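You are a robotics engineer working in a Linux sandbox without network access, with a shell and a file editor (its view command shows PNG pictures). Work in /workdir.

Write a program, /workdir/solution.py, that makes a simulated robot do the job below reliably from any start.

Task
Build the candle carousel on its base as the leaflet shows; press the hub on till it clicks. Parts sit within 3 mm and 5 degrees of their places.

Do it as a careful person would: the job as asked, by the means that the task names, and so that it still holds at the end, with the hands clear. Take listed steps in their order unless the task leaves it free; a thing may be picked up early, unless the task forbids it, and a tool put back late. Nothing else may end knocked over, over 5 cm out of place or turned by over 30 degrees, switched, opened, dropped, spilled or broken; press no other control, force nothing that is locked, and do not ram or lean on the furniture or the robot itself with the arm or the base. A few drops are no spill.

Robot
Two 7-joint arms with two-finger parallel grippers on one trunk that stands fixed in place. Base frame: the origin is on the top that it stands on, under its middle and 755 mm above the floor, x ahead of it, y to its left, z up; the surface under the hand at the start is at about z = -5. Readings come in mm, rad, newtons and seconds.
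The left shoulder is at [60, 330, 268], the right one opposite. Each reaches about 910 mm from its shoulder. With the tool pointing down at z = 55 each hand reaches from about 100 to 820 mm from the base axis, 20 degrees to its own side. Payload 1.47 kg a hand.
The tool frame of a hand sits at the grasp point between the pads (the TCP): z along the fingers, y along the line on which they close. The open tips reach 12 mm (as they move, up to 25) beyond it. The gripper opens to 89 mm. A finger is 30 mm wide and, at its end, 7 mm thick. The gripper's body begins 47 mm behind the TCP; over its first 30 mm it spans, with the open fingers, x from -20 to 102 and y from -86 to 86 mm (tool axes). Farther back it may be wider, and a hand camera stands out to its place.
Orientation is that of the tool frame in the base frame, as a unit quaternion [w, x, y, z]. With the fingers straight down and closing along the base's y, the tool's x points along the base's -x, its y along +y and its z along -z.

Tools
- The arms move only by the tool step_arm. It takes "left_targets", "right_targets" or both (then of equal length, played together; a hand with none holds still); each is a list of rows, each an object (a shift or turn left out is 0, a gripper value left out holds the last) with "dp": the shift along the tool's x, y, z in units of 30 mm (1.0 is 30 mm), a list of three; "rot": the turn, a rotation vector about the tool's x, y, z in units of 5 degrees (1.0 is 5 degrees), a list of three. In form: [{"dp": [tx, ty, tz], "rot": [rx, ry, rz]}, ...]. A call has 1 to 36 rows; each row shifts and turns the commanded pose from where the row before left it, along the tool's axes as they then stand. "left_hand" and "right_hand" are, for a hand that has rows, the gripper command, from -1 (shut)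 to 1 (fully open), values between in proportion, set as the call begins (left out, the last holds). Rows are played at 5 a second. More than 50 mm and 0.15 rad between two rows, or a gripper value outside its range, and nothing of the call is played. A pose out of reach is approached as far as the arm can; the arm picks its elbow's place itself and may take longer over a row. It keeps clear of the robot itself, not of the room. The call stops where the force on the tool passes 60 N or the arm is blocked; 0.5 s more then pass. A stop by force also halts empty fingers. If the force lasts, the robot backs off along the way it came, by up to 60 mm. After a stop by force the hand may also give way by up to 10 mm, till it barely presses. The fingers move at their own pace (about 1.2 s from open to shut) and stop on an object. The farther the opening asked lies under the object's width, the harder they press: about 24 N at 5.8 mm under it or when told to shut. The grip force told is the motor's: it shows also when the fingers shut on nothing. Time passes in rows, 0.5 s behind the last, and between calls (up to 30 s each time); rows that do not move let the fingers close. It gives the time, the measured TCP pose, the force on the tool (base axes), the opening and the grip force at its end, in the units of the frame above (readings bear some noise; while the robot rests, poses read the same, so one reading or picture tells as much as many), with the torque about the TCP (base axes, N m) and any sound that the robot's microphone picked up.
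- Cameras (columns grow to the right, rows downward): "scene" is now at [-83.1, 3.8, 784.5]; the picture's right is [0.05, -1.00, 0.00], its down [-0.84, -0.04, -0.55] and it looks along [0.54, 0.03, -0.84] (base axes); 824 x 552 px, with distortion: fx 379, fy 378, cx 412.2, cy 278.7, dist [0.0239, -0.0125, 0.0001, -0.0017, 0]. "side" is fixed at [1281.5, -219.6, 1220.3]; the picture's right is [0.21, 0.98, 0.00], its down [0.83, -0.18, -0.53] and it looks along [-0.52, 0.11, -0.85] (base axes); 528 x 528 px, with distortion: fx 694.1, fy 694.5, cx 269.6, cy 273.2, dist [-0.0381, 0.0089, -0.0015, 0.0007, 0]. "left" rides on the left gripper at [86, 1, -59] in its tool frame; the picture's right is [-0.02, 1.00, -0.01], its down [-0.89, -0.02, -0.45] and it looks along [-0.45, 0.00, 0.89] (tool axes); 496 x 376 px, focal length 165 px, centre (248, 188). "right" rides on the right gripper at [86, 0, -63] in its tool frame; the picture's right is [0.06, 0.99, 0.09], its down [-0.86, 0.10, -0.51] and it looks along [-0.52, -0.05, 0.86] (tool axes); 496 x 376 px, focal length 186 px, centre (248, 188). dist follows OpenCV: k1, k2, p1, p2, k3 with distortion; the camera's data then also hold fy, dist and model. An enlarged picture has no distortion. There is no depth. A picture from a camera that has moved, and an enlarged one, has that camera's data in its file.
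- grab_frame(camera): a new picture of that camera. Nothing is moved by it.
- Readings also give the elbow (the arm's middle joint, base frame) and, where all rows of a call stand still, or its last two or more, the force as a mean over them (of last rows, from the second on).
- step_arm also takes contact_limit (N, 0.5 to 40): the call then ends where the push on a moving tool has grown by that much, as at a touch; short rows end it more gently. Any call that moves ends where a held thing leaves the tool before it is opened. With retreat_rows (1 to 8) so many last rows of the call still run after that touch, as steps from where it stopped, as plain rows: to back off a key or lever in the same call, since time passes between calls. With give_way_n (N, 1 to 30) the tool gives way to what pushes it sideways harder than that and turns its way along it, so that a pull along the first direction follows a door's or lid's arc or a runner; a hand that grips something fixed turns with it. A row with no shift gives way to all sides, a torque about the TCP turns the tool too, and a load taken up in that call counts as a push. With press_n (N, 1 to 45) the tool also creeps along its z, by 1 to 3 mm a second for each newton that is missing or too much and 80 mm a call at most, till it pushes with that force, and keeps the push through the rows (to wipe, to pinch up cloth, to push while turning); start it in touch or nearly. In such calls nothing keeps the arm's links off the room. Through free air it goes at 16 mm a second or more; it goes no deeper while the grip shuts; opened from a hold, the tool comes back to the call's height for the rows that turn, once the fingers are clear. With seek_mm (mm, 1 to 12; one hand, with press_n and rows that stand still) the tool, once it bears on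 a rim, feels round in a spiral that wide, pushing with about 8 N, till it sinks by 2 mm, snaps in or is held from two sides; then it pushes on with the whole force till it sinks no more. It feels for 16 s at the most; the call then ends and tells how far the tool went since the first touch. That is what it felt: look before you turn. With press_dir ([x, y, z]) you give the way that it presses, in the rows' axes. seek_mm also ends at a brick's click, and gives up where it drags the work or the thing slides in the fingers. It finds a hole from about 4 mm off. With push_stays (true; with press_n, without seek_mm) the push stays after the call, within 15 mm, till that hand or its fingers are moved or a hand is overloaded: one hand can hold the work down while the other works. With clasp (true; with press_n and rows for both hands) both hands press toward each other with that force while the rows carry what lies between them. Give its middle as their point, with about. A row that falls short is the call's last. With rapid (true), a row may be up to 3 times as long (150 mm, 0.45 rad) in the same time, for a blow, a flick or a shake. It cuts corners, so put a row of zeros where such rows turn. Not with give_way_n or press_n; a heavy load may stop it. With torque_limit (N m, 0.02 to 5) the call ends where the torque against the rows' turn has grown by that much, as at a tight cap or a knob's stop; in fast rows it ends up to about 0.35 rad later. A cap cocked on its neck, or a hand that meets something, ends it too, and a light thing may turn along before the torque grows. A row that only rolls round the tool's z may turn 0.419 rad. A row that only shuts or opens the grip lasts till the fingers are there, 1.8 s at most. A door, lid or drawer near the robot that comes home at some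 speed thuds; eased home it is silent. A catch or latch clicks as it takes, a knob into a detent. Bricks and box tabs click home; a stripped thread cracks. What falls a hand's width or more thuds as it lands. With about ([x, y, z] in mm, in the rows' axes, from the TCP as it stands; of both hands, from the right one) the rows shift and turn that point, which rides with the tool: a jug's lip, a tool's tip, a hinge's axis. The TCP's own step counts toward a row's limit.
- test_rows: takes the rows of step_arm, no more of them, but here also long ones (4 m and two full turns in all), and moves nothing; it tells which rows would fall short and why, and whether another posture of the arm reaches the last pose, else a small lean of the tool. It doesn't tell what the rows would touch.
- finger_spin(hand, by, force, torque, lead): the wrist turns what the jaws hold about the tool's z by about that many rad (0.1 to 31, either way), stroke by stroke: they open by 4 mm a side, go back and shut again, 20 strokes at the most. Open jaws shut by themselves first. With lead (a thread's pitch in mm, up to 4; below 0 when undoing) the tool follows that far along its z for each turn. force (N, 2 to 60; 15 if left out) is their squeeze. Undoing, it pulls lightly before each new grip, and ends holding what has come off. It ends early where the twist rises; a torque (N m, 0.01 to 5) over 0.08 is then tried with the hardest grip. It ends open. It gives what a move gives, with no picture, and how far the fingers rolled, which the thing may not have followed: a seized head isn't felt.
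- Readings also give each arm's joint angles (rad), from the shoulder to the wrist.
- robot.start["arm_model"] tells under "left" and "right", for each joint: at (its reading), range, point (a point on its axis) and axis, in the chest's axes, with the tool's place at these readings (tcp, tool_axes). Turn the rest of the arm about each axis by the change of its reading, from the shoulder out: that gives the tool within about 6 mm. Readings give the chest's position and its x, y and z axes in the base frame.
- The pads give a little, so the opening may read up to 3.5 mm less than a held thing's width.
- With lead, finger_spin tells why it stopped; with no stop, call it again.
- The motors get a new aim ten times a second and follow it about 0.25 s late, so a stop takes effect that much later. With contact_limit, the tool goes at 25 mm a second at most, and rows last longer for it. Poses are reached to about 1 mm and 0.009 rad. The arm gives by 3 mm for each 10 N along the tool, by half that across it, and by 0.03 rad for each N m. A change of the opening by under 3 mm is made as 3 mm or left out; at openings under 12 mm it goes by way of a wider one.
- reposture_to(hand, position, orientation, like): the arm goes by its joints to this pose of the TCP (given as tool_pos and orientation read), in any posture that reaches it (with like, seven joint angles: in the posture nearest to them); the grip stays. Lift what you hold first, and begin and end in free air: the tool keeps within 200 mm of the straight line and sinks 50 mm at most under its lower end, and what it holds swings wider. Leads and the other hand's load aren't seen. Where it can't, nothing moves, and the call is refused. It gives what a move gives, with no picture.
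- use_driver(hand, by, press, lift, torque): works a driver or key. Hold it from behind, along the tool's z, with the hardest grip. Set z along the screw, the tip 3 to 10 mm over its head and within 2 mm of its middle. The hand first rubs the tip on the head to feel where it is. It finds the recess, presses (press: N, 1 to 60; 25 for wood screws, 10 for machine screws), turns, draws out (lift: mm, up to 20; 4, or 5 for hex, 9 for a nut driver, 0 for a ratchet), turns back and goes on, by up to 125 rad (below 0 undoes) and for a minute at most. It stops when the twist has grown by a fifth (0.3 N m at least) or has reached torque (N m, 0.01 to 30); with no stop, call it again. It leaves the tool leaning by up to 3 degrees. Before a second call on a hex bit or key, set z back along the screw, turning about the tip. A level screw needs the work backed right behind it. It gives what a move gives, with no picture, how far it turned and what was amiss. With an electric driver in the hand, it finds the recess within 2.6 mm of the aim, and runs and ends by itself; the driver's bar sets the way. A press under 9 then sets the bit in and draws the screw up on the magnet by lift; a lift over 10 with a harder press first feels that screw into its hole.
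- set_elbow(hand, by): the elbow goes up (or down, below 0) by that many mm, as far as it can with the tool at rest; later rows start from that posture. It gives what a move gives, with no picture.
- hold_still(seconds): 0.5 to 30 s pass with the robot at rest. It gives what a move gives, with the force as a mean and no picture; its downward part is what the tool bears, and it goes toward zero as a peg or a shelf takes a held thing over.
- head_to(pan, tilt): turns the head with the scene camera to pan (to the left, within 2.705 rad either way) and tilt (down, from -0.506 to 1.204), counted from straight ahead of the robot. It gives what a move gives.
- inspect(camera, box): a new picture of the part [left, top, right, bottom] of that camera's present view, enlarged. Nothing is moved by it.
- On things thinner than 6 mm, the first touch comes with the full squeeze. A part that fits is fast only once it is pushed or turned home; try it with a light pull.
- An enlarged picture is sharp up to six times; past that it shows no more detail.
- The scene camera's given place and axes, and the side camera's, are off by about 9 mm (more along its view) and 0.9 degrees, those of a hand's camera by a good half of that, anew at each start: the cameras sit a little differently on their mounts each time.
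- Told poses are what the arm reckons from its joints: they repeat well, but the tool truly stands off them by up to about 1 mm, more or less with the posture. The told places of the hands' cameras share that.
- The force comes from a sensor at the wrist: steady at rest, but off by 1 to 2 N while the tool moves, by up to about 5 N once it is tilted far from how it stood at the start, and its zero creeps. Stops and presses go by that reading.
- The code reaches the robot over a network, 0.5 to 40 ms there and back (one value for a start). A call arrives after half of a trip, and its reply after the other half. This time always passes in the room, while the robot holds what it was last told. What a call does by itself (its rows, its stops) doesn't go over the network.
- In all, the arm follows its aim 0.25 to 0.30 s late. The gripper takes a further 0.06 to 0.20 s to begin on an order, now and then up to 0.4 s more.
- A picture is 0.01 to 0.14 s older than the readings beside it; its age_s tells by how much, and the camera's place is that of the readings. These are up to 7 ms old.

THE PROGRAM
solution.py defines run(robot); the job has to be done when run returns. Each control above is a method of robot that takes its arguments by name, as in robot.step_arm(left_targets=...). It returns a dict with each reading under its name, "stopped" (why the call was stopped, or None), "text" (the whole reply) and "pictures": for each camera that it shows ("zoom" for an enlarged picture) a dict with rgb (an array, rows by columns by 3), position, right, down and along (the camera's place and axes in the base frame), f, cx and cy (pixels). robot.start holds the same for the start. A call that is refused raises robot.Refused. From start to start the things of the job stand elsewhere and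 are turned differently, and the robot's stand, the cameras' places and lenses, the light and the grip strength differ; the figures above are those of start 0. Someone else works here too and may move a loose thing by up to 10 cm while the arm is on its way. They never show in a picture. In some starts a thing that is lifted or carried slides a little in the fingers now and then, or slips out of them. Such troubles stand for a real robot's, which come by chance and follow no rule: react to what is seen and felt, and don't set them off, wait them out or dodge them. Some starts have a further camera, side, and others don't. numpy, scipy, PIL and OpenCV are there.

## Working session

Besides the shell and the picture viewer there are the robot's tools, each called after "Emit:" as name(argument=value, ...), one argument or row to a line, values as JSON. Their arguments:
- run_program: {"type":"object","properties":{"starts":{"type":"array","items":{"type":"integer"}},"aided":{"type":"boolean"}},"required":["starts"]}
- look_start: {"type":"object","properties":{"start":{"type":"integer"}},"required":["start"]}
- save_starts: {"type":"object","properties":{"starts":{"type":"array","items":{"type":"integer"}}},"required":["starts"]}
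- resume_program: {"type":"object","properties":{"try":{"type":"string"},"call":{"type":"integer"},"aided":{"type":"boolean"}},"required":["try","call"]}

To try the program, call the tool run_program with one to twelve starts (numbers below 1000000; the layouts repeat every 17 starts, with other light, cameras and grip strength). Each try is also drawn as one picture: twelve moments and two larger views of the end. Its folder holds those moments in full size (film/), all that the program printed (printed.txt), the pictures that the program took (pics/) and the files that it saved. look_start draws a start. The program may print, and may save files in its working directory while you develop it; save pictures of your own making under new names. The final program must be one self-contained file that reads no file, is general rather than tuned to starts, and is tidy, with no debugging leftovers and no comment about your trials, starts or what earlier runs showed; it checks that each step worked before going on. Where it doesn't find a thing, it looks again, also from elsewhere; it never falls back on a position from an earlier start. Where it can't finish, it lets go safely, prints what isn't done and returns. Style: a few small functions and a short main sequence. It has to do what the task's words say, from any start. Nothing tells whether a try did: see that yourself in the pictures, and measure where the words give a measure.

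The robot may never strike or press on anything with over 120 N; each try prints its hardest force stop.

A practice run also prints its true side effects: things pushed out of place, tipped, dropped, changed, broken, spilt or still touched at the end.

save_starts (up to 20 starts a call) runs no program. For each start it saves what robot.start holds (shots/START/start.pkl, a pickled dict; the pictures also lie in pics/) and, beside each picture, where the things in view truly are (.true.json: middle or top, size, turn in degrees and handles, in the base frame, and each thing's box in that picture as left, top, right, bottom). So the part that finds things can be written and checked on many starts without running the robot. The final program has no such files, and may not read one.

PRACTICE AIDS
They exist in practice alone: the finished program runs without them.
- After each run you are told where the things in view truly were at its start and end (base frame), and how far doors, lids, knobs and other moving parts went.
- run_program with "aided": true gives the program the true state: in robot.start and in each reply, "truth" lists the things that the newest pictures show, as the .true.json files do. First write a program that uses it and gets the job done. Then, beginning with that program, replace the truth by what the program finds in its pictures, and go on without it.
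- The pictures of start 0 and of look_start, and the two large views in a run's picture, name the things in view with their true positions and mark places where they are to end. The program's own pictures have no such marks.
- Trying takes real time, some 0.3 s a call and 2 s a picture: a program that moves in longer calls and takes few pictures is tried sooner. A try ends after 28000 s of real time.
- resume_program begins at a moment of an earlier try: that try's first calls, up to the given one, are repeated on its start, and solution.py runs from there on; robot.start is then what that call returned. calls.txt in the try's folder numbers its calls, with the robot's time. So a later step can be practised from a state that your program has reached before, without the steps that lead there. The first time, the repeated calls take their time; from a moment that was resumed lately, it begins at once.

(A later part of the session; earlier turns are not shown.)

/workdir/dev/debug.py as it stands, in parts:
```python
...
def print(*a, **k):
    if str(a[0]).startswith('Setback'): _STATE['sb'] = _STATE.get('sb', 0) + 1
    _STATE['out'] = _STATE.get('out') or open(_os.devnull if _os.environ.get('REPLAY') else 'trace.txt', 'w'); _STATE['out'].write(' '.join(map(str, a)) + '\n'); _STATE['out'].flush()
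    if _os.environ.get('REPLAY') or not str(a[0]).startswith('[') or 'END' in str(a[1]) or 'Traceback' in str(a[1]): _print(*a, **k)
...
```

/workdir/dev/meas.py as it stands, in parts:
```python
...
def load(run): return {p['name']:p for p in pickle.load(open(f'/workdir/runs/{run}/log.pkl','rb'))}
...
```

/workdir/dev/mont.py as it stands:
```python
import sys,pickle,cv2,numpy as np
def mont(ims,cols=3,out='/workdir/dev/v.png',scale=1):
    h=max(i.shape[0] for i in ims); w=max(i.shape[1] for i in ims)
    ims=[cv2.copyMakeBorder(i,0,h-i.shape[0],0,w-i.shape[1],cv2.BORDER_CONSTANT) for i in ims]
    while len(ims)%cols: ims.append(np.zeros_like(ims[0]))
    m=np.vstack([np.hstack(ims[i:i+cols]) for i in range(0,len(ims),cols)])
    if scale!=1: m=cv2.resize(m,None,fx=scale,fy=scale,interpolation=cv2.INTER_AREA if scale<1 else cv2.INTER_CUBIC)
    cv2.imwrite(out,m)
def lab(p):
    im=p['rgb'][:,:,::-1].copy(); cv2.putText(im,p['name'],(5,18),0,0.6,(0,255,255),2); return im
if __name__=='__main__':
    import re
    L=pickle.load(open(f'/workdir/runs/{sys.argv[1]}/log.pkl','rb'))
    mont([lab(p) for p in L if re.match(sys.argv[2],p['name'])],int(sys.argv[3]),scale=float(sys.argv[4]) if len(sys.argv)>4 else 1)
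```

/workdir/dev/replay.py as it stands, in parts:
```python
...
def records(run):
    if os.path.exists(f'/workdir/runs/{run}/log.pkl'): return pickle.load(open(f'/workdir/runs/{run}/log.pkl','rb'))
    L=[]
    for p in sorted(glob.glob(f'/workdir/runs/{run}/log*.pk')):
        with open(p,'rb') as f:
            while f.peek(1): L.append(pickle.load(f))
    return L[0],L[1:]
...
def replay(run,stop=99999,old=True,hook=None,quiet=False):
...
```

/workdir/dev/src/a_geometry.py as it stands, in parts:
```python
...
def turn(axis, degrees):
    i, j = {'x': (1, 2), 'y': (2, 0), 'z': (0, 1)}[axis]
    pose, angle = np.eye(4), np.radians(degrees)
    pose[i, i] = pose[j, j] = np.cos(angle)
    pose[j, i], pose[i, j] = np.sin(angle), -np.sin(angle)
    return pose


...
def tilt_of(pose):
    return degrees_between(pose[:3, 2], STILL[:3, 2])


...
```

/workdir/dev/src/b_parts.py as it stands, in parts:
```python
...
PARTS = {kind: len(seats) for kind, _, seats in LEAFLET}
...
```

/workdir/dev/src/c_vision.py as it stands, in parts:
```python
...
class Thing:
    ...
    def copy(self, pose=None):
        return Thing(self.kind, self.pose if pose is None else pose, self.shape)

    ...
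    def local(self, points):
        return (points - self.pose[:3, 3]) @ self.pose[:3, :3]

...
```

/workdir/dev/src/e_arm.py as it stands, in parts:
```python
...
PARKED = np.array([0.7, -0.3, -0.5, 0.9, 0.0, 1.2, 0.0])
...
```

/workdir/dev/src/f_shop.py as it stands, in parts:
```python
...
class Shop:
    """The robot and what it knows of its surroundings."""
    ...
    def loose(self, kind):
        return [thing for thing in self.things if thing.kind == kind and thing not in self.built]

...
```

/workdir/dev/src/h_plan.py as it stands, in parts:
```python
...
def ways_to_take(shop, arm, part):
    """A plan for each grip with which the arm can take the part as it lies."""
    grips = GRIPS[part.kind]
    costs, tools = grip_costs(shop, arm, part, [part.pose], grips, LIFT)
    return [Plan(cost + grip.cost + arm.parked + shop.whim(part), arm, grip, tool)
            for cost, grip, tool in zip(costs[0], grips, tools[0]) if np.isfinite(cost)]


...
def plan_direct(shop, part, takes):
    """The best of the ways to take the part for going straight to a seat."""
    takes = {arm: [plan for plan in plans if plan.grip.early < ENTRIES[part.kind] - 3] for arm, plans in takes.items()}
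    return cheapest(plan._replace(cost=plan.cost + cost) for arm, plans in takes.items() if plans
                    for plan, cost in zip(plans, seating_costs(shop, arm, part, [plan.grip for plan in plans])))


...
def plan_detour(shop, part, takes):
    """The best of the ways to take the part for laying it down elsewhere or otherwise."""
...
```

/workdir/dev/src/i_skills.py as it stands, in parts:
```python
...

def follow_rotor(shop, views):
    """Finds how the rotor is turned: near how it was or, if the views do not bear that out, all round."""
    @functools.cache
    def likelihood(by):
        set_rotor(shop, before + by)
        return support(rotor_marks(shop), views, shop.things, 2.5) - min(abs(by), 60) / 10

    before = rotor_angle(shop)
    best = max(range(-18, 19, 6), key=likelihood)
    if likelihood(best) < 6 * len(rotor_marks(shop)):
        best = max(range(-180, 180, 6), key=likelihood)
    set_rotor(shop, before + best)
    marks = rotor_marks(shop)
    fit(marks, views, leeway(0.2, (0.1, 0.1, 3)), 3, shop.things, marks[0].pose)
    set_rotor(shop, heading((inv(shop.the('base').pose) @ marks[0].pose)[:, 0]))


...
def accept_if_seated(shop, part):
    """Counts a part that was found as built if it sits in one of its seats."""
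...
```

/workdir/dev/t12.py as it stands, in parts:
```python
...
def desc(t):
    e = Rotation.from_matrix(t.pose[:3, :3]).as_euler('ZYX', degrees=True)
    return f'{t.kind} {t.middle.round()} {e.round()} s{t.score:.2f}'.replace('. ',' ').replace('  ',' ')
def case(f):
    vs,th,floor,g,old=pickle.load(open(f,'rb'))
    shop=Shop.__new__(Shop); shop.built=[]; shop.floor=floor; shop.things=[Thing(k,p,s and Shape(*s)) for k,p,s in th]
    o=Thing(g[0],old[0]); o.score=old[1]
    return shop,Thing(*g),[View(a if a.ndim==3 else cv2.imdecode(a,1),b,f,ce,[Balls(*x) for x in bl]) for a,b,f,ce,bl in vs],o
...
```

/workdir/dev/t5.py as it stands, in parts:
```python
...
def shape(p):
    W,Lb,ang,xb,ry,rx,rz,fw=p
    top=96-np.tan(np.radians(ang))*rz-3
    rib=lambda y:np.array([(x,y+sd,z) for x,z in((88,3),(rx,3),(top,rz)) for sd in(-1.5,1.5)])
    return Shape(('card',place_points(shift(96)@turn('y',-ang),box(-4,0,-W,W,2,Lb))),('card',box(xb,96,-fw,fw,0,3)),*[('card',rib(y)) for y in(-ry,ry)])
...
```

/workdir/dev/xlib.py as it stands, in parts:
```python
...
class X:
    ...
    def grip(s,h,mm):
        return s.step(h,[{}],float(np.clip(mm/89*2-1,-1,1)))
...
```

```bash
cd /workdir/dev; cat debug.py ed.py t12.py t7.py tt.sh calls.py vs.py pic.py
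```

```text
# ======== DEV ONLY ========
import pickle as _pk, time as _tm, traceback as _tb, sys as _sys, os as _os
np.set_printoptions(precision=2, suppress=True, linewidth=200)
_LOG, _T0, _N, _STATE = [], _tm.time(), [0], {}
def _say(*a): print(f'[{_N[0]}]', *a, flush=True)
def _keep(x):
    if not _os.environ.get('REPLAY'):
        with open(f'log{_N[0] // 100:02d}.pk', 'ab') as f: _pk.dump(x, f)
class _Spy:
    def __init__(s, r): s._r = r; s.start = r.start; s.Refused = r.Refused
    def __getattr__(s, n):
        def call(**k):
            try: rep = getattr(s._r, n)(**k)
            except s.Refused as e:
                _keep((n, k, e.args)); _say('REFUSED', n, str(e)[:200]); raise
            _N[0] += 1
            small = dict(rep); small['pictures'] = {c: dict(p, rgb=cv2.imencode('.png', p['rgb'])[1]) for c, p in (rep.get('pictures') or {}).items()}
            _keep((n, k, small))
            if 't' in rep: _STATE['last'] = rep
            extra = [l for l in rep.get('text', '').split('\n') if l.startswith(('heard', 'stopped')) and 'as much as was asked' not in l]
            if extra: _say('   !', n, ' | '.join(extra)[:260])
            return rep
        return call
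def _draw(view, things, others):
    im = view.rgb[:, :, ::-1].copy()
    for t in things:
        if (t.middle - view.eye) @ view.pose[:3, 2] < 5: continue
        m = Match(t, view, 0.8, others)
        if not len(m.points): continue
        for u, v in zip(view.project(m.points), m.pull(np.zeros(len(m.points)))[1]):
            x, y = u.round().astype(int); im[y:y + 1, x:x + 1] = (255, 255, 0) if v > .4 else (255, 0, 255)
    return cv2.resize(im, (int(im.shape[1] * 376 / im.shape[0]), 376), interpolation=cv2.INTER_AREA)
def _pic(name, views, things, others):
    if _os.environ.get('NOPIC'): return
    cv2.imwrite(f'd{_N[0]:04d}_{name}.jpg', np.hstack([_draw(v, things, others) for v in views]), [1, 93])
def _desc(t):
    e = Rotation.from_matrix(t.pose[:3, :3]).as_euler('ZYX', degrees=True)
    return f'{t.kind} {t.middle.round(1)} ypr{e.round(1)} s{t.score:.2f}'
def _tw(p): return f'{p[:3,3].round(2)} {np.degrees(rotation_vector(p)).round(2)}'
def _after(name):
    def deco(g):
        f = globals()[name]
        def w(*a, **k):
            t = _tm.process_time(); r = f(*a, **k); _STATE['dt'] = _tm.process_time() - t; g(r, *a, **k); return r
        globals()[name] = w
    return deco
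@_after('calibrate')
def _(r, shop, arm, *a): _say('calibrated', arm.side, _tw(arm.camera.mount), _desc(shop.the('base')))
@_after('take_stock')
def _(r, shop, views):
    _say('head', _tw(shop.head.mount), 'tiles', len(views), 'stock', ' '.join(f'{t.kind[:4]}{t.score:.2f}' for t in shop.things[3:]))
    v = from_above(views, shop.floor, *TABLE, 1.0); im = v.rgb[:, :, ::-1].copy()
    for t in shop.things:
        for u in v.project(Match(t, v, 1, shop.things).points): cv2.circle(im, u.round().astype(int).tolist(), 1, (255, 0, 255), -1)
    cv2.imwrite(f'd{_N[0]:04d}_stock.jpg', np.rot90(im))
@_after('study')
def _(r, shop, guess):
    _say('study', _desc(guess), '->', _desc(r[0]) if r[0] else None, f"{_STATE['dt']:.1f}s"); _pic('study_' + guess.kind, r[1], shop.things + ([] if r[0] else [guess]), shop.things)
def _views(views): return [(cv2.imencode('.png', v.rgb)[1], v.pose, v.focal, v.centre, [(b.centres, b.radii) for b in v.blockers]) for v in views]
def _things(shop): return [(t.kind, t.pose, t.shape.pieces if t.kind == 'mat' else None) for t in shop.things]
@_after('locate')
def _(r, shop, guess, views, *a, **k):
    if a: _say('  anyhow', _desc(r))
    elif not _os.environ.get('REPLAY'): _pk.dump((_views(views), _things(shop), shop.floor, (guess.kind, guess.pose), (r.pose, r.score)), open(f'case{_N[0]:04d}.pk', 'wb'))
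@_after('plan_direct')
def _(r, shop, part, *a):
    if _STATE.get('pn') == _N[0]: return
    _STATE['pn'] = _N[0]
    if not r.arm: return _say('plan none', {k.side: len(v) for k, v in a[0].items()})
    e = Rotation.from_matrix((turn('y', 180) @ r.grip.pose)[:3, :3]).as_euler('ZXY', degrees=True)
    _say(f'plan {r.cost:.1f} {r.arm.side} at{r.grip.point} spin/roll/pitch{e.round()} early{r.grip.early:.1f} lean{180 - tilt_of(r.tool):.0f}', f"{_STATE['dt']:.1f}s")
@_after('take_hold')
def _(r, shop, part, plan, *a): _say('held', _desc(part), 'gap', plan.arm.gap, 'off', (plan.arm.pose - plan.tool)[:3, 3].round(1), 'q', plan.arm.joints)
_fc = follow_carousel
def follow_carousel(shop, views, *a, **k):
    b = shop.the('base').pose; an = rotor_angle(shop) if shop.built else 0
    try: _fc(shop, views, *a, **k)
    except Astray: _pic('astray', views[:3], [shop.the('base'), *shop.built], shop.things); raise
    d = inv(b) @ shop.the('base').pose; dp = (shop.the("base").pose - b)[:3, 3]; da = rotor_angle(shop) - an if shop.built else 0
    if norm(dp) > 1.5 or abs(heading(d[:, 0])) > 1 or abs(da) > 2: _say(f'  carousel moved {dp.round(2)} {heading(d[:, 0]):.2f}', f'rotor {an:.1f}->{an + da:.1f}')
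_fh = find_in_hand
def find_in_hand(shop, arm, views):
    b = inv(arm.hold); r = _fh(shop, arm, views); c = inv(arm.hold)
    _say(f'  in hand s{r:.2f}', [round(float(agreement(arm.load, [v], shop.things)), 2) for v in views], 'contact moved', (place_points(c, arm.grip.point) - place_points(b, arm.grip.point)).round(2), 'rot', np.degrees(rotation_vector(c @ inv(b))).round(1), 'lean', round(180 - tilt_of(arm.pose)), 'q', arm.joints)
    _pic('hover_' + arm.load.kind, views, [arm.load, shop.the('base'), *shop.built], shop.things); return r
_li = lower_into
def lower_into(shop, arm, seat, nudges):
    g = arm.glide; goal = seat @ arm.hold
    def glide(t, pace=20.0, **k):
        s = g(t, pace, **k)
        if pace < 2: _say('    down', k['contact_limit'], 'stop' if s else 'free', (arm.pose - goal)[:3, 3].round(2), 'F', np.array(_STATE['last'][arm.side + '_force']))
        return s
    arm.glide = glide
    try: return _li(shop, arm, seat, nudges)
    finally: del arm.glide
_mf = misfit
def misfit(part, pose):
    m = _mf(part, pose)
    if .6 < m < 5: _say(f'  misfit {part.kind} {m:.2f}', (part.middle - part.copy(pose).middle).round(1), f'tilt {tilt_of(part.pose):.1f}')
    return m
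_cf = confirm
def confirm(shop, part, views):
    r = _cf(shop, part, views)
    if not r or len(views) == 2: _say('confirm', part.kind, r, [round(float(agreement(part, [v], shop.things)), 2) for v in views]); _pic('confirm_' + part.kind, views, [part], shop.things)
    return r
@_after('plan_detour')
def _(r, shop, part, *a): _say('detour', round(r.cost, 1), r.arm.side, r.grip.point, f'lean{180 - tilt_of(r.tool):.0f}', f"{_STATE['dt']:.1f}s")
@_after('find_blocker')
def _(r, shop, part): _say('blocker', r and _desc(r))
@_after('turn_rotor')
def _(r, shop, by): _say('turned rotor', round(by), '->', round(rotor_angle(shop), 1))
_print = print
def print(*a, **k):
    if str(a[0]).startswith('Setback'): _STATE['sb'] = _STATE.get('sb', 0) + 1
    _STATE['out'] = _STATE.get('out') or open(_os.devnull if _os.environ.get('REPLAY') else 'trace.txt', 'w'); _STATE['out'].write(' '.join(map(str, a)) + '\n'); _STATE['out'].flush()
    if _os.environ.get('REPLAY') or not str(a[0]).startswith('[') or 'END' in str(a[1]) or 'Traceback' in str(a[1]): _print(*a, **k)
_run = run
def run(robot):
    spy = _Spy(robot); _keep(dict(robot.start))
    try: _run(spy)
    except Exception: _say(_tb.format_exc()[-1500:])
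    finally:
        _say(f'END setbacks {_STATE.get("sb", 0)} real {_tm.time() - _T0:.0f}s cpu {_tm.process_time():.0f}s sim {_STATE["last"]["t"]}')
"""tiny edit helper: sub(file, old, new), between(file, start, end, new)"""
import glob
def path(k): return glob.glob(f'/workdir/dev/src/{k}_*.py')[0] if len(k)==1 else '/workdir/dev/'+k
def sub(k,old,new,n=1):
    p=path(k); s=open(p).read(); assert s.count(old)>=1,('missing',old); assert n==0 or s.count(old)==n,(s.count(old),old); open(p,'w').write(s.replace(old,new))
def between(k,a,b,new):
    p=path(k); s=open(p).read(); i=s.index(a); j=s.index(b,i+1) if b else len(s); open(p,'w').write(s[:i]+new+s[j:])
from lib import *
def desc(t):
    e = Rotation.from_matrix(t.pose[:3, :3]).as_euler('ZYX', degrees=True)
    return f'{t.kind} {t.middle.round()} {e.round()} s{t.score:.2f}'.replace('. ',' ').replace('  ',' ')
def case(f):
    vs,th,floor,g,old=pickle.load(open(f,'rb'))
    shop=Shop.__new__(Shop); shop.built=[]; shop.floor=floor; shop.things=[Thing(k,p,s and Shape(*s)) for k,p,s in th]
    o=Thing(g[0],old[0]); o.score=old[1]
    return shop,Thing(*g),[View(a if a.ndim==3 else cv2.imdecode(a,1),b,f,ce,[Balls(*x) for x in bl]) for a,b,f,ce,bl in vs],o
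if __name__=='__main__':
  for f in sorted(sum((glob.glob(p) for p in sys.argv[2:]),[])):
    shop,g,views,o=case(f)
    if g.kind not in sys.argv[1]: continue
    t0=time.time(); a=locate(shop,g,views); t1=time.time(); b=locate(shop,g,views,(0,15,30,45),True)
    print(f[-12:-3],desc(o),'|',desc(a)[len(g.kind):],f'{t1-t0:.0f}s |',desc(b)[len(g.kind):],f'{time.time()-t1:.0f}s')
from lib import *
class R: 
    Refused=Exception
B=pickle.load(open('big.pkl','rb'))
def make(s):
    r=R(); r.start=tr.start(s); shop=Shop(r); shop.wary=0
    T=true_things(tr.truth(s)); shop.floor=T[0].pose[2,3]
    shop.things=T+[Thing('easel',shift(z=shop.floor-12-B[s][2][1][2,3])@B[s][2][1]),Thing('mat',shift(z=shop.floor-B[s][1][1][2,3])@B[s][1][1])]
    for t in T:
        if t.t['tilt']>4:
            rest={'vane':(11,-30) if t.t['tilt']<40 else (0,-58),'tealight':(35,0)}.get(t.kind,(96,0))
            if t.kind=='vane' and t.t['tilt']<25: rest=(0,-t.t['tilt'])
            t.pose=pose_of(t.t['centre'])@turn('z',t.t['yaw'])@turn('y',rest[0])@turn('x',rest[1])@shift(*-t.mid)
    return shop
if __name__=='__main__':
  for s in map(int,sys.argv[1:]):
    shop=make(s); print(s,end=': ')
    for kind,n in PARTS.items():
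        for part in shop.loose(kind):
            t0=time.time(); takes={arm: ways_to_take(shop, arm, part) for arm in shop.arms}; parent,seats=free_seats(shop,kind); p=plan_direct(shop,part,takes)
            print(f"{kind[:2]}{p.cost:.0f}{p.arm.side[0] if p.arm else ''}",end='')
            if p.cost>20:
                d=plan_detour(shop,part,takes); print(f'(det{d.cost:.0f} {time.time()-t0:.0f}s @{part.middle.round()})',end='')
            print(end=' ',flush=True)
            part.pose=parent.pose@seats[0]; assert accept_if_seated(shop,part)
    print()
#!/bin/bash
# tt.sh RUN from to [grep -v pattern]: trace lines between call numbers
awk -v a=$2 -v b=$3 '/^\[/{n=substr($1,2)+0} n>=a&&n<=b' /workdir/runs/$1/trace.txt | grep -v "${4:-zzzz}" | sed -e 's/  */ /g; s/\[ /[/g; s/ \]/]/g; s/spin.roll.pitch/srp/; s/contact moved/mv/; s/\([0-9]\)\. /\1 /g; s/\([0-9]\)\.\]/\1]/g' | cut -c1-190
"""calls.py RUN a b : compact view of calls a..b"""
import sys,pickle,numpy as np
np.set_printoptions(precision=1,suppress=True,linewidth=220)
from replay import records
st,log=records(sys.argv[1]); a,b=int(sys.argv[2]),int(sys.argv[3]); n=0; side='right'
for name,k,r in log:
    if isinstance(r,tuple):
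        if a<=n<=b: print('   refused',name,np.array(k.get('position')),np.array(k.get('like')))
        continue
    n+=1
    side=k.get('hand') or next((s for s in('left','right') if s+'_targets' in k),side)
    if not a<=n<=b: continue
    if name=='inspect': print(n,'inspect',k['camera']); continue
    o={x:(len(v) if x.endswith('targets') else round(v,2) if isinstance(v,float) else v) for x,v in k.items() if x not in('position','orientation','like','hand','press_dir')}
    ex=[l[:90] for l in r['text'].split('\n') if l.startswith(('heard','stopped'))]
    print(n,name[:5],side[0],str(o).replace("'",'').replace('_targets','').replace('contact_limit','cl'),np.array(r[side+'_tool_pos']),'F',np.array(r[side+'_force']),'gap',r[side+'_finger_gap'],r[side+'_grasp_force'],*(['q',np.round(r[side+'_joint angles'],2).tolist()] if len(sys.argv)>4 else []),*ex)
import sys,glob,cv2,numpy as np
from mont import mont
run,cols,sc=sys.argv[1],int(sys.argv[2]),float(sys.argv[3])
fs=[f for p in sys.argv[4:] for f in sorted(glob.glob(f'/workdir/runs/{run}/d{p}*.jpg'))]
ims=[]
for f in fs:
    im=cv2.imread(f); cv2.putText(im,f.split('/runs/')[1][:-4],(4,14),0,.45,(0,255,255),1); ims.append(im)
mont(ims,cols,scale=sc)
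"""pic.py cols scale RUN:call ... : the last enlarged picture at or before that call"""
import sys,pickle,cv2
from mont import mont
def pic(run,n):
    k=n//100*100-1 if n>=100 else 0; last=None
    with open(f'/workdir/runs/{run}/log{n//100:02d}.pk','rb') as f:
        while f.peek(1):
            r=pickle.load(f)
            if isinstance(r,dict) or isinstance(r[2],tuple): continue
            k+=1
            if k>n: break
            if r[0]=='inspect': last=k,r
    im=cv2.imdecode(last[1][2]['pictures']['zoom']['rgb'],1)[:,:,::-1].copy()
    im=cv2.resize(im,(int(im.shape[1]*376/im.shape[0]),376)); cv2.putText(im,f'{run}:{last[0]} {last[1][1]["box"]}',(4,14),0,.45,(0,255,255),1); return im
mont([pic(a.split(':')[0],int(a.split(':')[1])) for a in sys.argv[3:]],int(sys.argv[1]),scale=float(sys.argv[2]))
```

```bash
cd /workdir/dev; python calls.py 029_start40 208 222; echo; python calls.py 029_start27 255 272
```

```text
208 hold_ l {seconds: 0.5} [630.6  75.2 174.3] F [-0.1 -0.2  0.1] gap 88.8 0.0
209 inspect left
210 step_ l {left: 1, left_hand: 0.06} [630.6  75.2 174.3] F [-0.2 -0.2  0.1] gap 47.2 0.1
211 repos l {} [586.6  56.9 109. ] F [ 0.1 -0.1 -0.3] gap 47.2 0.1
212 hold_ l {seconds: 0.5} [586.8  57.1 109.4] F [ 0.1 -0.3 -0.1] gap 47.2 0.1
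213 inspect left
214 step_ l {left: 3, cl: 8} [586.   57.1  56.3] F [-0.2 -0.2 -0.1] gap 47.2 0.0
215 step_ l {left: 5, cl: 6} [586.1  58.3  45.3] F [ 0.1 -0.2  1.7] gap 47.2 0.1
216 step_ l {left: 1, left_hand: -0.23} [586.   58.2  43.8] F [0.  0.1 0.1] gap 34.4 0.1
217 step_ l {left: 1, left_hand: 0.06} [586.   58.3  45. ] F [-0.1 -0.1  0.2] gap 47.2 0.0
218 step_ l {left: 3} [586.3  57.7  57.1] F [-0.2 -0.4 -0.1] gap 47.2 0.2
219 step_ l {left: 3, cl: 15} [586.8  56.8 109.7] F [-0.3 -0.3  0. ] gap 47.2 0.1
220 repos l {} [614.9 106.7 183.8] F [-0.2  0.   0.1] gap 47.2 0.0
221 step_ l {left: 1, left_hand: 1.0} [615.1 107.2 183.5] F [-0.1 -0.5  0. ] gap 88.8 0.1
222 hold_ l {seconds: 0.5} [615.1 107.2 183.5] F [-0.1 -0.4  0. ] gap 88.8 0.0

255 hold_ l {seconds: 0.5} [487.1 240.8 166.5] F [1.2 0.7 1.3] gap 88.9 0.1
256 inspect left
257 step_ l {left: 1, left_hand: 0.06} [487.1 240.8 166.5] F [1.1 0.6 1.2] gap 47.3 0.0
258 repos l {} [468.3 218.1 135.3] F [1.2 0.2 0.5] gap 47.3 0.2
259 repos l {} [435.8 200.2 110.7] F [ 1.1 -0.2  0.1] gap 47.3 0.0
260 hold_ l {seconds: 0.5} [435.9 200.5 110.9] F [ 1.3 -0.2 -0.2] gap 47.3 0.0
261 inspect left
262 step_ l {left: 3, cl: 8} [436.2 201.4  56.9] F [1.3 0.1 0.3] gap 47.3 0.0
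263 step_ l {left: 5, cl: 6} [436.4 201.5  45.9] F [1.1 0.1 0.4] gap 47.3 0.0
264 step_ l {left: 1, left_hand: -0.23} [436.5 201.4  47. ] F [-0.2  0.7  3.1] gap 35.6 5.8
265 step_ l {left: 1, left_hand: 0.06} [436.5 201.3  46.5] F [0.8 0.3 0.1] gap 47.3 0.0
266 step_ l {left: 4} [436.6 201.3  58.5] F [0.8 0.3 0.2] gap 47.3 0.1
267 step_ l {left: 3, cl: 15} [437.8 200.9 111.6] F [0.7 0.5 0. ] gap 47.3 0.0
268 repos l {} [458.6 152.8 166.7] F [0.9 0.1 0.3] gap 47.3 0.1
269 step_ l {left: 1, left_hand: 1.0} [458.6 153.1 166.4] F [0.9 0.3 0.2] gap 88.4 0.1
270 hold_ l {seconds: 0.5} [458.6 153.1 166.4] F [1.1 0.4 0.2] gap 88.4 0.1
271 inspect left
272 repos l {} [464.7 200.2 167.2] F [1.1 0.1 0.3] gap 88.4 0.1
```

```bash
cd /workdir/dev; ./tt.sh 029_start40 195 250 'down'; python pic.py 3 0.8 029_start40:209 029_start40:213 029_start40:223 029_start40:226 029_start40:230; python calls.py 029_start40 227 238
```

```text
[200] confirm fir True [0.63, 0.59]
[209] study tealight [584.9 57.8 18.2] ypr[-173.8 82.3 -180] s0.57 -> tealight [585.6 58.6 18.8] ypr[-70.4 1.5 0] s0.61 2.0s
[209] plan 5.4 left at[0 0 17.5] srp[-0 0 -0] early2.0 lean2 0.5s
Setback: the fingers did not get the tealight.
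[226] study tealight [598 152.9 27.4] ypr[12.3 87.3 0] s0.61 -> tealight [606.7 153.5 18.5] ypr[18.6 1.4 0] s0.63 1.8s
[226] plan 5.4 left at[0 0 17.5] srp[-0 0 -0] early2.0 lean1 0.5s
[233] held tealight [607 153.4 18.9] ypr[18.8 1.8 -0.2] s0.63 gap 37.6 off [1.2 -0.3 -0.1] q [0.3 0.6 -0 1.75 0.03 0.81 0.62]
[237] in hand s0.71 [0.8] mv [-0.61 -0.09 0.07] rot [-0.1 0.3 -0.8] lean 2 q [0.3 0.5 -0 1.72 0.03 0.94 0.62]
[245] in hand s0.57 [0.72, 0.1] mv [0.25 0.06 0.24] rot [-0 2.5 -0.2] lean 0 q [0.78 0.56 0.07 1.68 -0.04 0.9 -2.31]
227 step_ l {left: 1, left_hand: 0.06} [648.6 224.9 165.7] F [-0.1 -0.1  0. ] gap 46.8 0.2
228 repos l {} [608.7 155.3 109.1] F [-0.1 -0.1  0.1] gap 46.8 0.1
229 hold_ l {seconds: 0.5} [608.6 155.2 109.2] F [ 0.  -0.1 -0.1] gap 46.8 0.1
230 inspect left
231 step_ l {left: 3, cl: 8} [607.8 154.   56.4] F [ 0.1 -0.3  0.3] gap 46.8 0.0
232 step_ l {left: 5, cl: 6} [608.4 153.9  44. ] F [-0.1 -0.5 -0.1] gap 46.8 0.2
233 step_ l {left: 1, left_hand: -0.23} [608.4 153.8  44. ] F [-0.1 -0.6  0.1] gap 37.6 12.3
234 step_ l {left: 5, cl: 15} [607.8 153.5  62.3] F [-0.4 -0.1 -0.2] gap 37.6 11.7
235 step_ l {left: 3} [608.7 154.4 103.8] F [-0.3  0.  -0.1] gap 37.6 12.1
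236 hold_ l {seconds: 0.5} [608.7 154.3 103.5] F [-0.2 -0.1 -0.2] gap 37.6 12.2
237 inspect left
238 repos l {} [587.5  81.1 128. ] F [-0.1  0.5 -0.1] gap 37.6 12.8
```

View /workdir/dev/v.png

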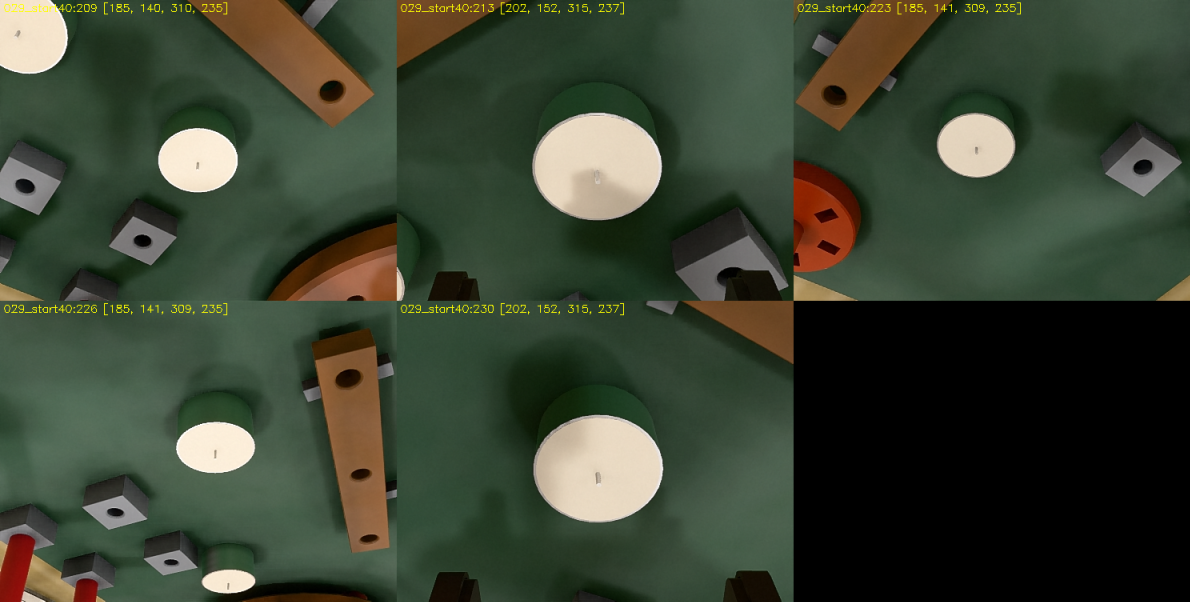

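```bash
cd /workdir/dev; ./tt.sh 029_start40 250 300 'down'; grep -h "held tealight" ../runs/0{23,29}_*/trace.txt | sed -e 's/.*s0/s0/' -e 's/ q .*//'; python - <<'E'
from replay import records
import glob
for run in ['029_start40','029_start27','029_start26','029_start37','029_start28']:
    st,log=records(run); n=0
    for name,k,r in log:
        if isinstance(r,tuple): continue
        n+=1
        for s in('left','right'):
            if abs(k.get(s+'_hand',9)+0.231)<0.01: print(run,n,r[s+'_finger_gap'],r[s+'_grasp_force'],r[s+'_force'],r[s+'_moment'],r['t'])
E
```

```text
[251] in hand s0.69 [0.8, 0.2] mv [1.07 -0.09 -1.06] rot [0.4 -1.7 -0] lean 3 q [0.8 0.59 0.06 1.73 -0.09 0.79 -2.27]
[251] misfit tealight 0.68 [-1.7 0.3 -0] tilt 1.8
[257] carousel moved [-0.62 0.49 -0.31] -0.20 rotor -0.0->-6.9
[257] misfit tealight 1.53 [0 -0.7 -1] tilt 6.9
[267] carousel moved [-0.04 -0.68 -0.27] -0.73 rotor -6.9->0.5
[267] confirm tealight True [0.66, 0.15]
[279] study tealight [585.6 58.3 19] ypr[-70.2 1.7 -0.5] s0.61 -> tealight [544 20.6 18.5] ypr[-33.9 2 0] s0.63 1.4s
[279] plan 7.7 right at[0 0 17.5] srp[-0 0 -0] early2.0 lean2 0.2s
[288] held tealight [544.4 20.6 19] ypr[-33.5 2.2 0.6] s0.63 gap 37.2 off [0.9 -0.2 -0] q [0.61 0.66 -0 1.66 0.05 0.83 1.42]
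[292] in hand s0.68 [0.77] mv [-0.09 0.05 0.86] rot [-0.4 0.8 0.2] lean 2 q [0.62 0.56 -0.01 1.63 0.05 0.96 1.43]
[298] in hand s0.67 [0.7, 0.69] mv [0.26 -0.4 -0.79] rot [-0.8 1.5 0.3] lean 1 q [0.31 0.49 0 1.79 0 0.87 0.6]
s0.62 gap 37.6 off [0.1 0.  0.4]
s0.62 gap 37.6 off [ 0.3 -0.6  0.5]
s0.58 gap 37.1 off [ 0.8 -0.4  0.2]
s0.65 gap 37.1 off [-0.1 -0.2 -0.1]
s0.54 gap 37.6 off [ 0.3  0.1 -0.5]
s0.54 gap 37.2 off [ 0.8 -0.9  0.5]
s0.50 gap 37.6 off [-0.5 -0.   0.3]
s0.62 gap 37.6 off [-0.1 -0.5 -0.4]
s0.63 gap 37.2 off [ 0.5  0.3 -0.1]
s0.60 gap 37.7 off [ 0.2  0.3 -0.6]
s0.63 gap 36.8 off [ 0.5 -0.1  0.2]
s0.60 gap 37.6 off [0.7 0.5 0.5]
s0.58 gap 37.6 off [ 0.9 -0.4 -0.3]
s0.51 gap 37.2 off [-0.2  0.5  0.4]
s0.64 gap 37.2 off [0.9 0.3 1.5]
s0.53 gap 36.7 off [-0.5 -0.6  0.7]
s0.56 gap 36.1 off [-0.1 -0.6  0.5]
s0.49 gap 37.5 off [ 0.2  0.8 -0. ]
s0.55 gap 37.3 off [-0.1 -0.2  0.8]
s0.54 gap 37.1 off [1.1 0.8 0.2]
s0.54 gap 37.7 off [ 0.5  0.4 -0.2]
s0.63 gap 37.6 off [ 1.2 -0.3 -0.1]
s0.63 gap 37.2 off [ 0.9 -0.2 -0. ]
029_start40 216 34.4 0.1 [0.0, 0.1, 0.1] [-0.01, 0.0, 0.01] 323.7
029_start40 233 37.6 12.3 [-0.1, -0.6, 0.1] [0.08, -0.02, 0.01] 349.9
029_start40 288 37.2 11.6 [0.2, -0.7, 0.7] [0.1, 0.02, -0.01] 424.2
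029_start27 221 36.7 7.4 [1.0, 0.3, 0.5] [-0.04, 0.17, 0.0] 358.8
029_start27 264 35.6 5.8 [-0.2, 0.7, 3.1] [-0.05, 0.13, 0.0] 416.0
029_start27 282 36.1 5.4 [0.7, 0.3, 0.4] [-0.02, 0.12, -0.02] 444.3
029_start26 252 37.2 8.1 [0.3, -0.1, -0.1] [0.01, 0.06, 0.02] 364.6
029_start26 326 37.2 10.5 [-0.2, -0.1, 0.1] [0.04, 0.01, 0.01] 458.4
029_start37 431 37.1 8.4 [-0.2, -0.4, 0.5] [0.05, -0.05, -0.02] 596.6
029_start37 475 37.7 8.2 [-0.2, -0.4, 0.5] [0.04, -0.05, -0.04] 653.8
029_start28 225 37.5 12.8 [0.5, -0.2, -0.4] [0.03, 0.08, 0.0] 352.3
029_start28 264 37.3 10.6 [0.4, -0.3, 0.4] [0.02, 0.04, -0.01] 404.3
```

```bash
cd /workdir/dev; cat replay.py r5.py lib.py; ls ../runs/029_start37 | head -20; df -h /workdir | tail -1
```

```text
"""replay.py RUN [stop_call]: runs the current code against the recorded replies; leaves shop in G['SHOP']"""
import sys,os,glob,pickle,cv2,numpy as np
os.environ['REPLAY']='1'
class Stop(BaseException): pass
def records(run):
    if os.path.exists(f'/workdir/runs/{run}/log.pkl'): return pickle.load(open(f'/workdir/runs/{run}/log.pkl','rb'))
    L=[]
    for p in sorted(glob.glob(f'/workdir/runs/{run}/log*.pk')):
        with open(p,'rb') as f:
            while f.peek(1): L.append(pickle.load(f))
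    return L[0],L[1:]
def decode(rep):
    return dict(rep,pictures={c:dict(p,rgb=cv2.imdecode(p['rgb'],1)) for c,p in rep['pictures'].items()})
class Fake:
    class Refused(Exception): pass
    def __init__(s,run,stop): s.start,s.log=records(run); s.i=0; s.n=0; s.stop=stop
    def __getattr__(s,n):
        def call(**k):
            if s.i>=len(s.log) or s.n>=s.stop: raise Stop('end')
            name,kw,rep=s.log[s.i]
            if name!=n: raise Stop(f'diverged at {s.n}: {n} vs recorded {name}')
            s.i+=1
            if isinstance(rep,tuple): raise s.Refused(*rep)
            s.n+=1; return decode(rep)
        return call
def replay(run,stop=99999,old=True,hook=None,quiet=False):
    os.makedirs('/workdir/runs/replay',exist_ok=True); os.chdir('/workdir/runs/replay')
    os.system('rm -f *.jpg')
    G={}
    if old: src=open(f'/workdir/runs/{run}/solution.py').read()
    else: src=''.join(open(f).read() for f in sorted(glob.glob('/workdir/dev/src/*.py')))+open('/workdir/dev/debug.py').read()
    if quiet: os.environ['NOPIC']='1'; G['print']=lambda *a,**k:None
    exec(compile(src,'solution','exec'),G)
    S=G['Shop']
    def Shop(r): G['SHOP']=S(r); return G['SHOP']
    G['Shop']=Shop
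    if hook: hook(G)
    try: G['_run'](G['_Spy'](Fake(run,stop)))
    except Stop as e: print('STOP',e)
    return G
if __name__=='__main__': replay(sys.argv[1],int(sys.argv[2]) if len(sys.argv)>2 else 99999,len(sys.argv)<4)
from replay import *
def hook(G):
    f=G['agreement']
    def ag(thing,views,others=(),reach=.8):
        r=f(thing,views,others,reach)
        if G['_N'][0]==137:
            v=views[0]; m=G['Match'](thing,v,reach,others); print(r,m.share,m.sure().mean())
            p=G['place_points'](thing.pose,thing.shape.skin)
            print([(o.kind,o.middle.round(),o.hides(v.eye,p).mean()) for o in others if o.hides(v.eye,p).any()],[b.hides(v.eye,p).mean() for b in v.blockers])
            cv2.imwrite('/workdir/dev/v.png',G['_draw'](v,[thing],[]))
        return r
    G['agreement']=ag
G=replay('023_start20',137,True,hook,True)
import glob,pickle,sys,time,json
for _f in sorted(glob.glob('/workdir/dev/src/*.py')): exec(compile(open(_f).read(),_f,'exec'))
from mont import mont
np.set_printoptions(precision=2,suppress=True,linewidth=170)
def load(run): return {p['name']:p for p in pickle.load(open(f'/workdir/runs/{run}/log.pkl','rb'))}
NAMES={'carousel base':'base','carousel turntable':'turntable','carousel fir':'fir','carousel snowman':'snowman','tealight':'tealight','carousel post':'post','carousel beam':'beam','carousel vane':'vane','vane hub':'hub'}
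import tr
def true_things(T):
    out=[]
    for t in T:
        if t['name'] not in NAMES: continue
        k=NAMES[t['name']]; mid={'base':(0,0,24),'vane':(46.5,0,3.5)}.get(k,(0,0,t['size'][2]/2))
        th=Thing(k,pose_of(t['centre'])@turn('z',t['yaw'])@turn('y',t['tilt'] if k=='vane' and t['tilt']<4 else 0)@shift(*-np.array(mid,float))); th.t=t; th.mid=np.array(mid,float); out.append(th)
    return out
def draw(view,things,sc=1,others=(),txt=True):
    im=cv2.resize(view.rgb[:,:,::-1],None,fx=sc,fy=sc,interpolation=cv2.INTER_CUBIC)
    for t in things:
        if (t.middle-view.eye)@view.pose[:3,2]<5: continue
        m=Match(t,view,1,[*things,*others])
        if not len(m.points): continue
        s=m.pull(np.zeros(len(m.points)))[1]
        for u,v in zip(view.project(m.points),s):
            x,y=((u+.5)*sc-.5).round().astype(int); im[y:y+1+(sc>1),x:x+1+(sc>1)]=(255,255,0) if v>.4 else (255,0,255)
        if txt and t.kind not in('holder',):
            x,y=(view.project(t.middle)*sc).astype(int); cv2.putText(im,f'{t.kind[:4]} {s.mean():.2f}',(int(x)+10,int(y)-15),0,.4,(0,255,255),1)
    return im
calls.txt
case0079.pk
case0131.pk
case0164.pk
case0312.pk
case0371.pk
case0423.pk
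case0467.pk
case0508.pk
case0552.pk
case0596.pk
case0638.pk
case0683.pk
case0730.pk
case0777.pk
case0822.pk
case0867.pk
case0939.pk
d0012_stock.jpg
d0071_stock.jpg
/dev/vda        252G  4.9G   77G   6% /
```

```bash
cd /workdir/dev; mkdir -p rot; cat > r6.py <<'E'
from replay import *
run=sys.argv[1]
def hook(G):
    f=G['follow_rotor']
    def fr(shop,views):
        th=shop.things
        st=[(t.kind,t.pose,t.shape.pieces if t.kind=='mat' else None,th.index(t.parent) if t in shop.built else None,t.seat) for t in th]
        b=G['rotor_angle'](shop); f(shop,views); a=G['rotor_angle'](shop)
        n=G['_N'][0]
        pickle.dump((st,[th.index(t) for t in shop.built],G['_views'](views),shop.floor,b,a),open(f'/workdir/dev/rot/{run}_{n:04d}.pk','wb'))
    G['follow_rotor']=fr
replay(run,99999,True,hook,True)
E
(for r in 029_start37 029_start27 029_start26; do python r6.py $r; done > /tmp/a.log 2>&1 &) ; (for r in 029_start40 029_start28 029_start30; do python r6.py $r; done > /tmp/b.log 2>&1 &) ; sleep 1; ./tt.sh 029_start30 180 260 'down' | head -20; python vs.py 029_start30 1 1 0196_study
```

```text
[182] in hand s0.61 [0.59] mv [-0.42 0.07 0.23] rot [-0.3 0 -0.3] lean 1 q [0.65 0.48 0.01 1.51 -0.02 1.14 -1.68]
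[196] anyhow fir [482 -89.9 20] ypr[-92.6 83.9 -180] s0.50
[196] study fir [482.2 -89.7 19.8] ypr[-93 83.9 -180] s0.54 -> fir [482 -89.9 19.9] ypr[-92.6 83.9 -180] s0.50 7.6s
Setback: no grip suits the fir as it lies.
[204] anyhow fir [481.9 -90 20.1] ypr[-92.6 83.9 180] s0.51
[204] study fir [482 -89.9 19.9] ypr[-92.6 83.9 -180] s0.50 -> fir [481.9 -90 20.1] ypr[-92.6 83.8 180] s0.51 7.2s
Setback: no grip suits the fir as it lies.
[211] anyhow fir [481.8 -89.8 20.3] ypr[-92.6 83.8 -180] s0.51
[211] study fir [481.9 -90 20.1] ypr[-92.6 83.8 180] s0.51 -> fir [481.9 -89.8 20.3] ypr[-92.5 83.9 180] s0.51 6.8s
Setback: no grip suits the fir as it lies.
[218] anyhow fir [481.9 -89.8 20.4] ypr[-92.5 83.9 -180] s0.52
[218] study fir [481.9 -89.8 20.3] ypr[-92.5 83.9 180] s0.51 -> fir [481.9 -89.8 20.4] ypr[-92.5 83.8 180] s0.52 6.7s
Setback: no grip suits the fir as it lies.
[225] anyhow fir [481.9 -89.8 20.5] ypr[-92.4 83.9 -180] s0.51
[225] study fir [481.9 -89.8 20.4] ypr[-92.5 83.8 180] s0.52 -> fir [482 -89.8 20.5] ypr[-92.5 83.8 180] s0.52 6.7s
Setback: no grip suits the fir as it lies.
[232] anyhow fir [481.9 -89.8 20.4] ypr[-92.6 83.9 180] s0.51
[232] study fir [482 -89.8 20.5] ypr[-92.5 83.8 180] s0.52 -> fir [481.9 -89.8 20.3] ypr[-92.6 83.9 180] s0.52 7.1s
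Setback: no grip suits the fir as it lies.
[239] anyhow fir [481.9 -89.8 20.3] ypr[-92.5 83.9 -180] s0.52
```

View /workdir/dev/v.png

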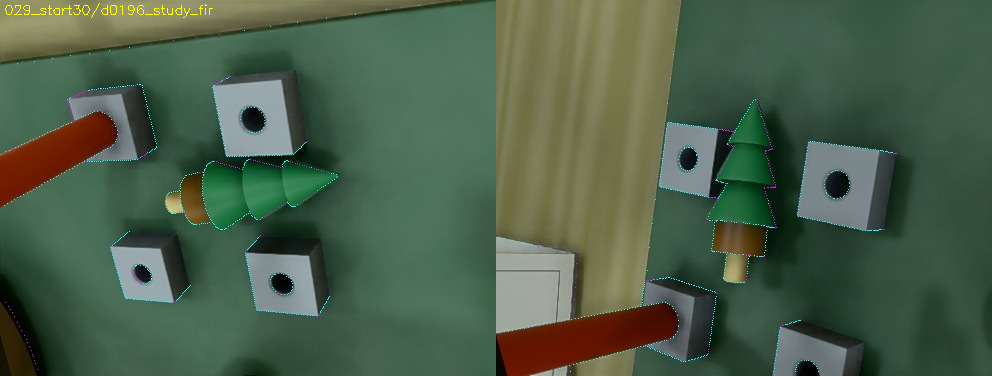

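```bash
cd /workdir/dev; cat > t16.py <<'E'
"""t16.py RUN CASE: plans for a saved study case"""
from t12 import *
def full(run,n):
    s0,g,views,o=case(f'/workdir/runs/{run}/case{n:04d}.pk')
    class R: Refused=Exception
    r=R(); r.start=pickle.load(open(f'/workdir/runs/{run}/log00.pk','rb'))
    shop=Shop(r); shop.wary=0; shop.floor=s0.floor; shop.things=s0.things+[o]
    for a in shop.arms: a.joints=PARKED.copy()
    for k in PARTS:
        for t in shop.loose(k):
            try: t is o or accept_if_seated(shop,t)
            except (StopIteration,ValueError): pass
    return shop,o,views
def gd(p):
    if not p.arm: return 'none'
    e=Rotation.from_matrix((turn('y',180)@p.grip.pose)[:3,:3]).as_euler('ZXY',degrees=True)
    return f'{p.cost:.1f} {p.arm.side} at{p.grip.point} w{p.grip.width} srp{e.round()} off{(inv(p.grip.pose)@np.r_[p.grip.point,1])[:3].round(1)} early{p.grip.early:.0f} lean{180-tilt_of(p.tool):.0f}'
if __name__=='__main__':
    shop,part,views=full(sys.argv[1],int(sys.argv[2]))
    print(desc(part),[t.kind for t in shop.built])
    for t in shop.things:
        if t is not part and norm(t.middle-part.middle)<110: print('  ',desc(t),part.local(t.middle).round(1))
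    t0=time.time(); takes={a:ways_to_take(shop,a,part) for a in shop.arms}; print(time.time()-t0)
    for p in sorted(sum(takes.values(),[]),key=lambda p:p.cost)[:12]: print(gd(p))
    if any(takes.values()): print('direct',gd(plan_direct(shop,part,takes))); print('detour',gd(plan_detour(shop,part,takes)),time.time()-t0)
E
python t16.py 029_start30 239; grep -i -n "fir\|holder" ../runs/029_start30/printed.txt | head; grep -n "fir" all_truth.txt | head -20
```

```text
fir [482 -90 20.] [-93 84 180.] s0.52 ['turntable', 'snowman']
   post [ 443 -146  73.] [-133  0  0.] s0.00 [-46.5  36.3 -26.9]
   holder [ 512 -157  15.] [81 0 0.] s0.00 [ 12.2 -33.5 -28.7]
   holder [523 -88 15.] [-9 0 -0.] s0.00 [  4.7 -41.4  40.7]
   holder [454 -77 15.] [-9 -0 -0.] s0.00 [ 4.1 28.1 48.6]
   holder [ 443 -146  16.] [81 -0 -0.] s0.00 [ 10.6  36.3 -20.6]
0.26847386360168457
1:Setback: no grip suits the fir as it lies.
2:Setback: no grip suits the fir as it lies.
3:Setback: no grip suits the fir as it lies.
4:Setback: no grip suits the fir as it lies.
5:Setback: no grip suits the fir as it lies.
6:Setback: no grip suits the fir as it lies.
7:Setback: no grip suits the fir as it lies.
8:Setback: no grip suits the fir as it lies.
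9:Setback: no grip suits the fir as it lies.
10:Setback: no grip suits the fir as it lies.
4:   carousel fir [386.0, 57.0, 48.0] [28.0, 28.0, 73.0] 120.0 0 [12.0, 85.0] {}
21:   carousel fir [542.0, -24.0, 48.0] [28.0, 28.0, 73.0] 101.0 0 [12.0, 85.0] {}
38:   carousel fir [704.0, -76.0, 45.0] [28.0, 28.0, 73.0] -145.0 0 [9.0, 82.0] {}
55:   carousel fir [338.0, 44.0, 44.0] [28.0, 28.0, 73.0] -160.0 0 [8.0, 81.0] {}
72:   carousel fir [436.0, 49.0, 48.0] [28.0, 28.0, 73.0] 8.0 0 [11.0, 84.0] {}
89:   carousel fir [643.0, -148.0, 44.0] [28.0, 28.0, 73.0] -161.0 0 [8.0, 81.0] {}
106:   carousel fir [490.0, 49.0, 44.0] [28.0, 28.0, 73.0] -62.0 0 [8.0, 81.0] {}
123:   carousel fir [466.0, 2.0, 20.0] [28.0, 28.0, 73.0] 176.0 97 [-2.0, 41.0] {}
140:   carousel fir [475.0, -86.0, 39.0] [28.0, 28.0, 73.0] -25.0 0 [3.0, 76.0] {}
157:   carousel fir [589.0, 3.0, 45.0] [28.0, 28.0, 73.0] 2.0 0 [8.0, 81.0] {}
174:   carousel fir [655.0, -86.0, 47.0] [28.0, 28.0, 73.0] -66.0 0 [11.0, 84.0] {}
191:   carousel fir [329.0, 35.0, 44.0] [28.0, 28.0, 73.0] -140.0 0 [8.0, 81.0] {}
208:   carousel fir [309.0, 108.0, 43.0] [28.0, 28.0, 73.0] -133.0 0 [6.0, 79.0] {}
225:   carousel fir [482.0, -93.0, 20.0] [28.0, 28.0, 73.0] -172.0 97 [-1.0, 42.0] {}
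242:   carousel fir [434.0, 59.0, 45.0] [28.0, 28.0, 73.0] 164.0 0 [9.0, 82.0] {}
259:   carousel fir [304.0, 88.0, 48.0] [28.0, 28.0, 73.0] -109.0 0 [11.0, 84.0] {}
276:   carousel fir [512.0, 133.0, 49.0] [28.0, 28.0, 73.0] 100.0 0 [12.0, 85.0] {}
```

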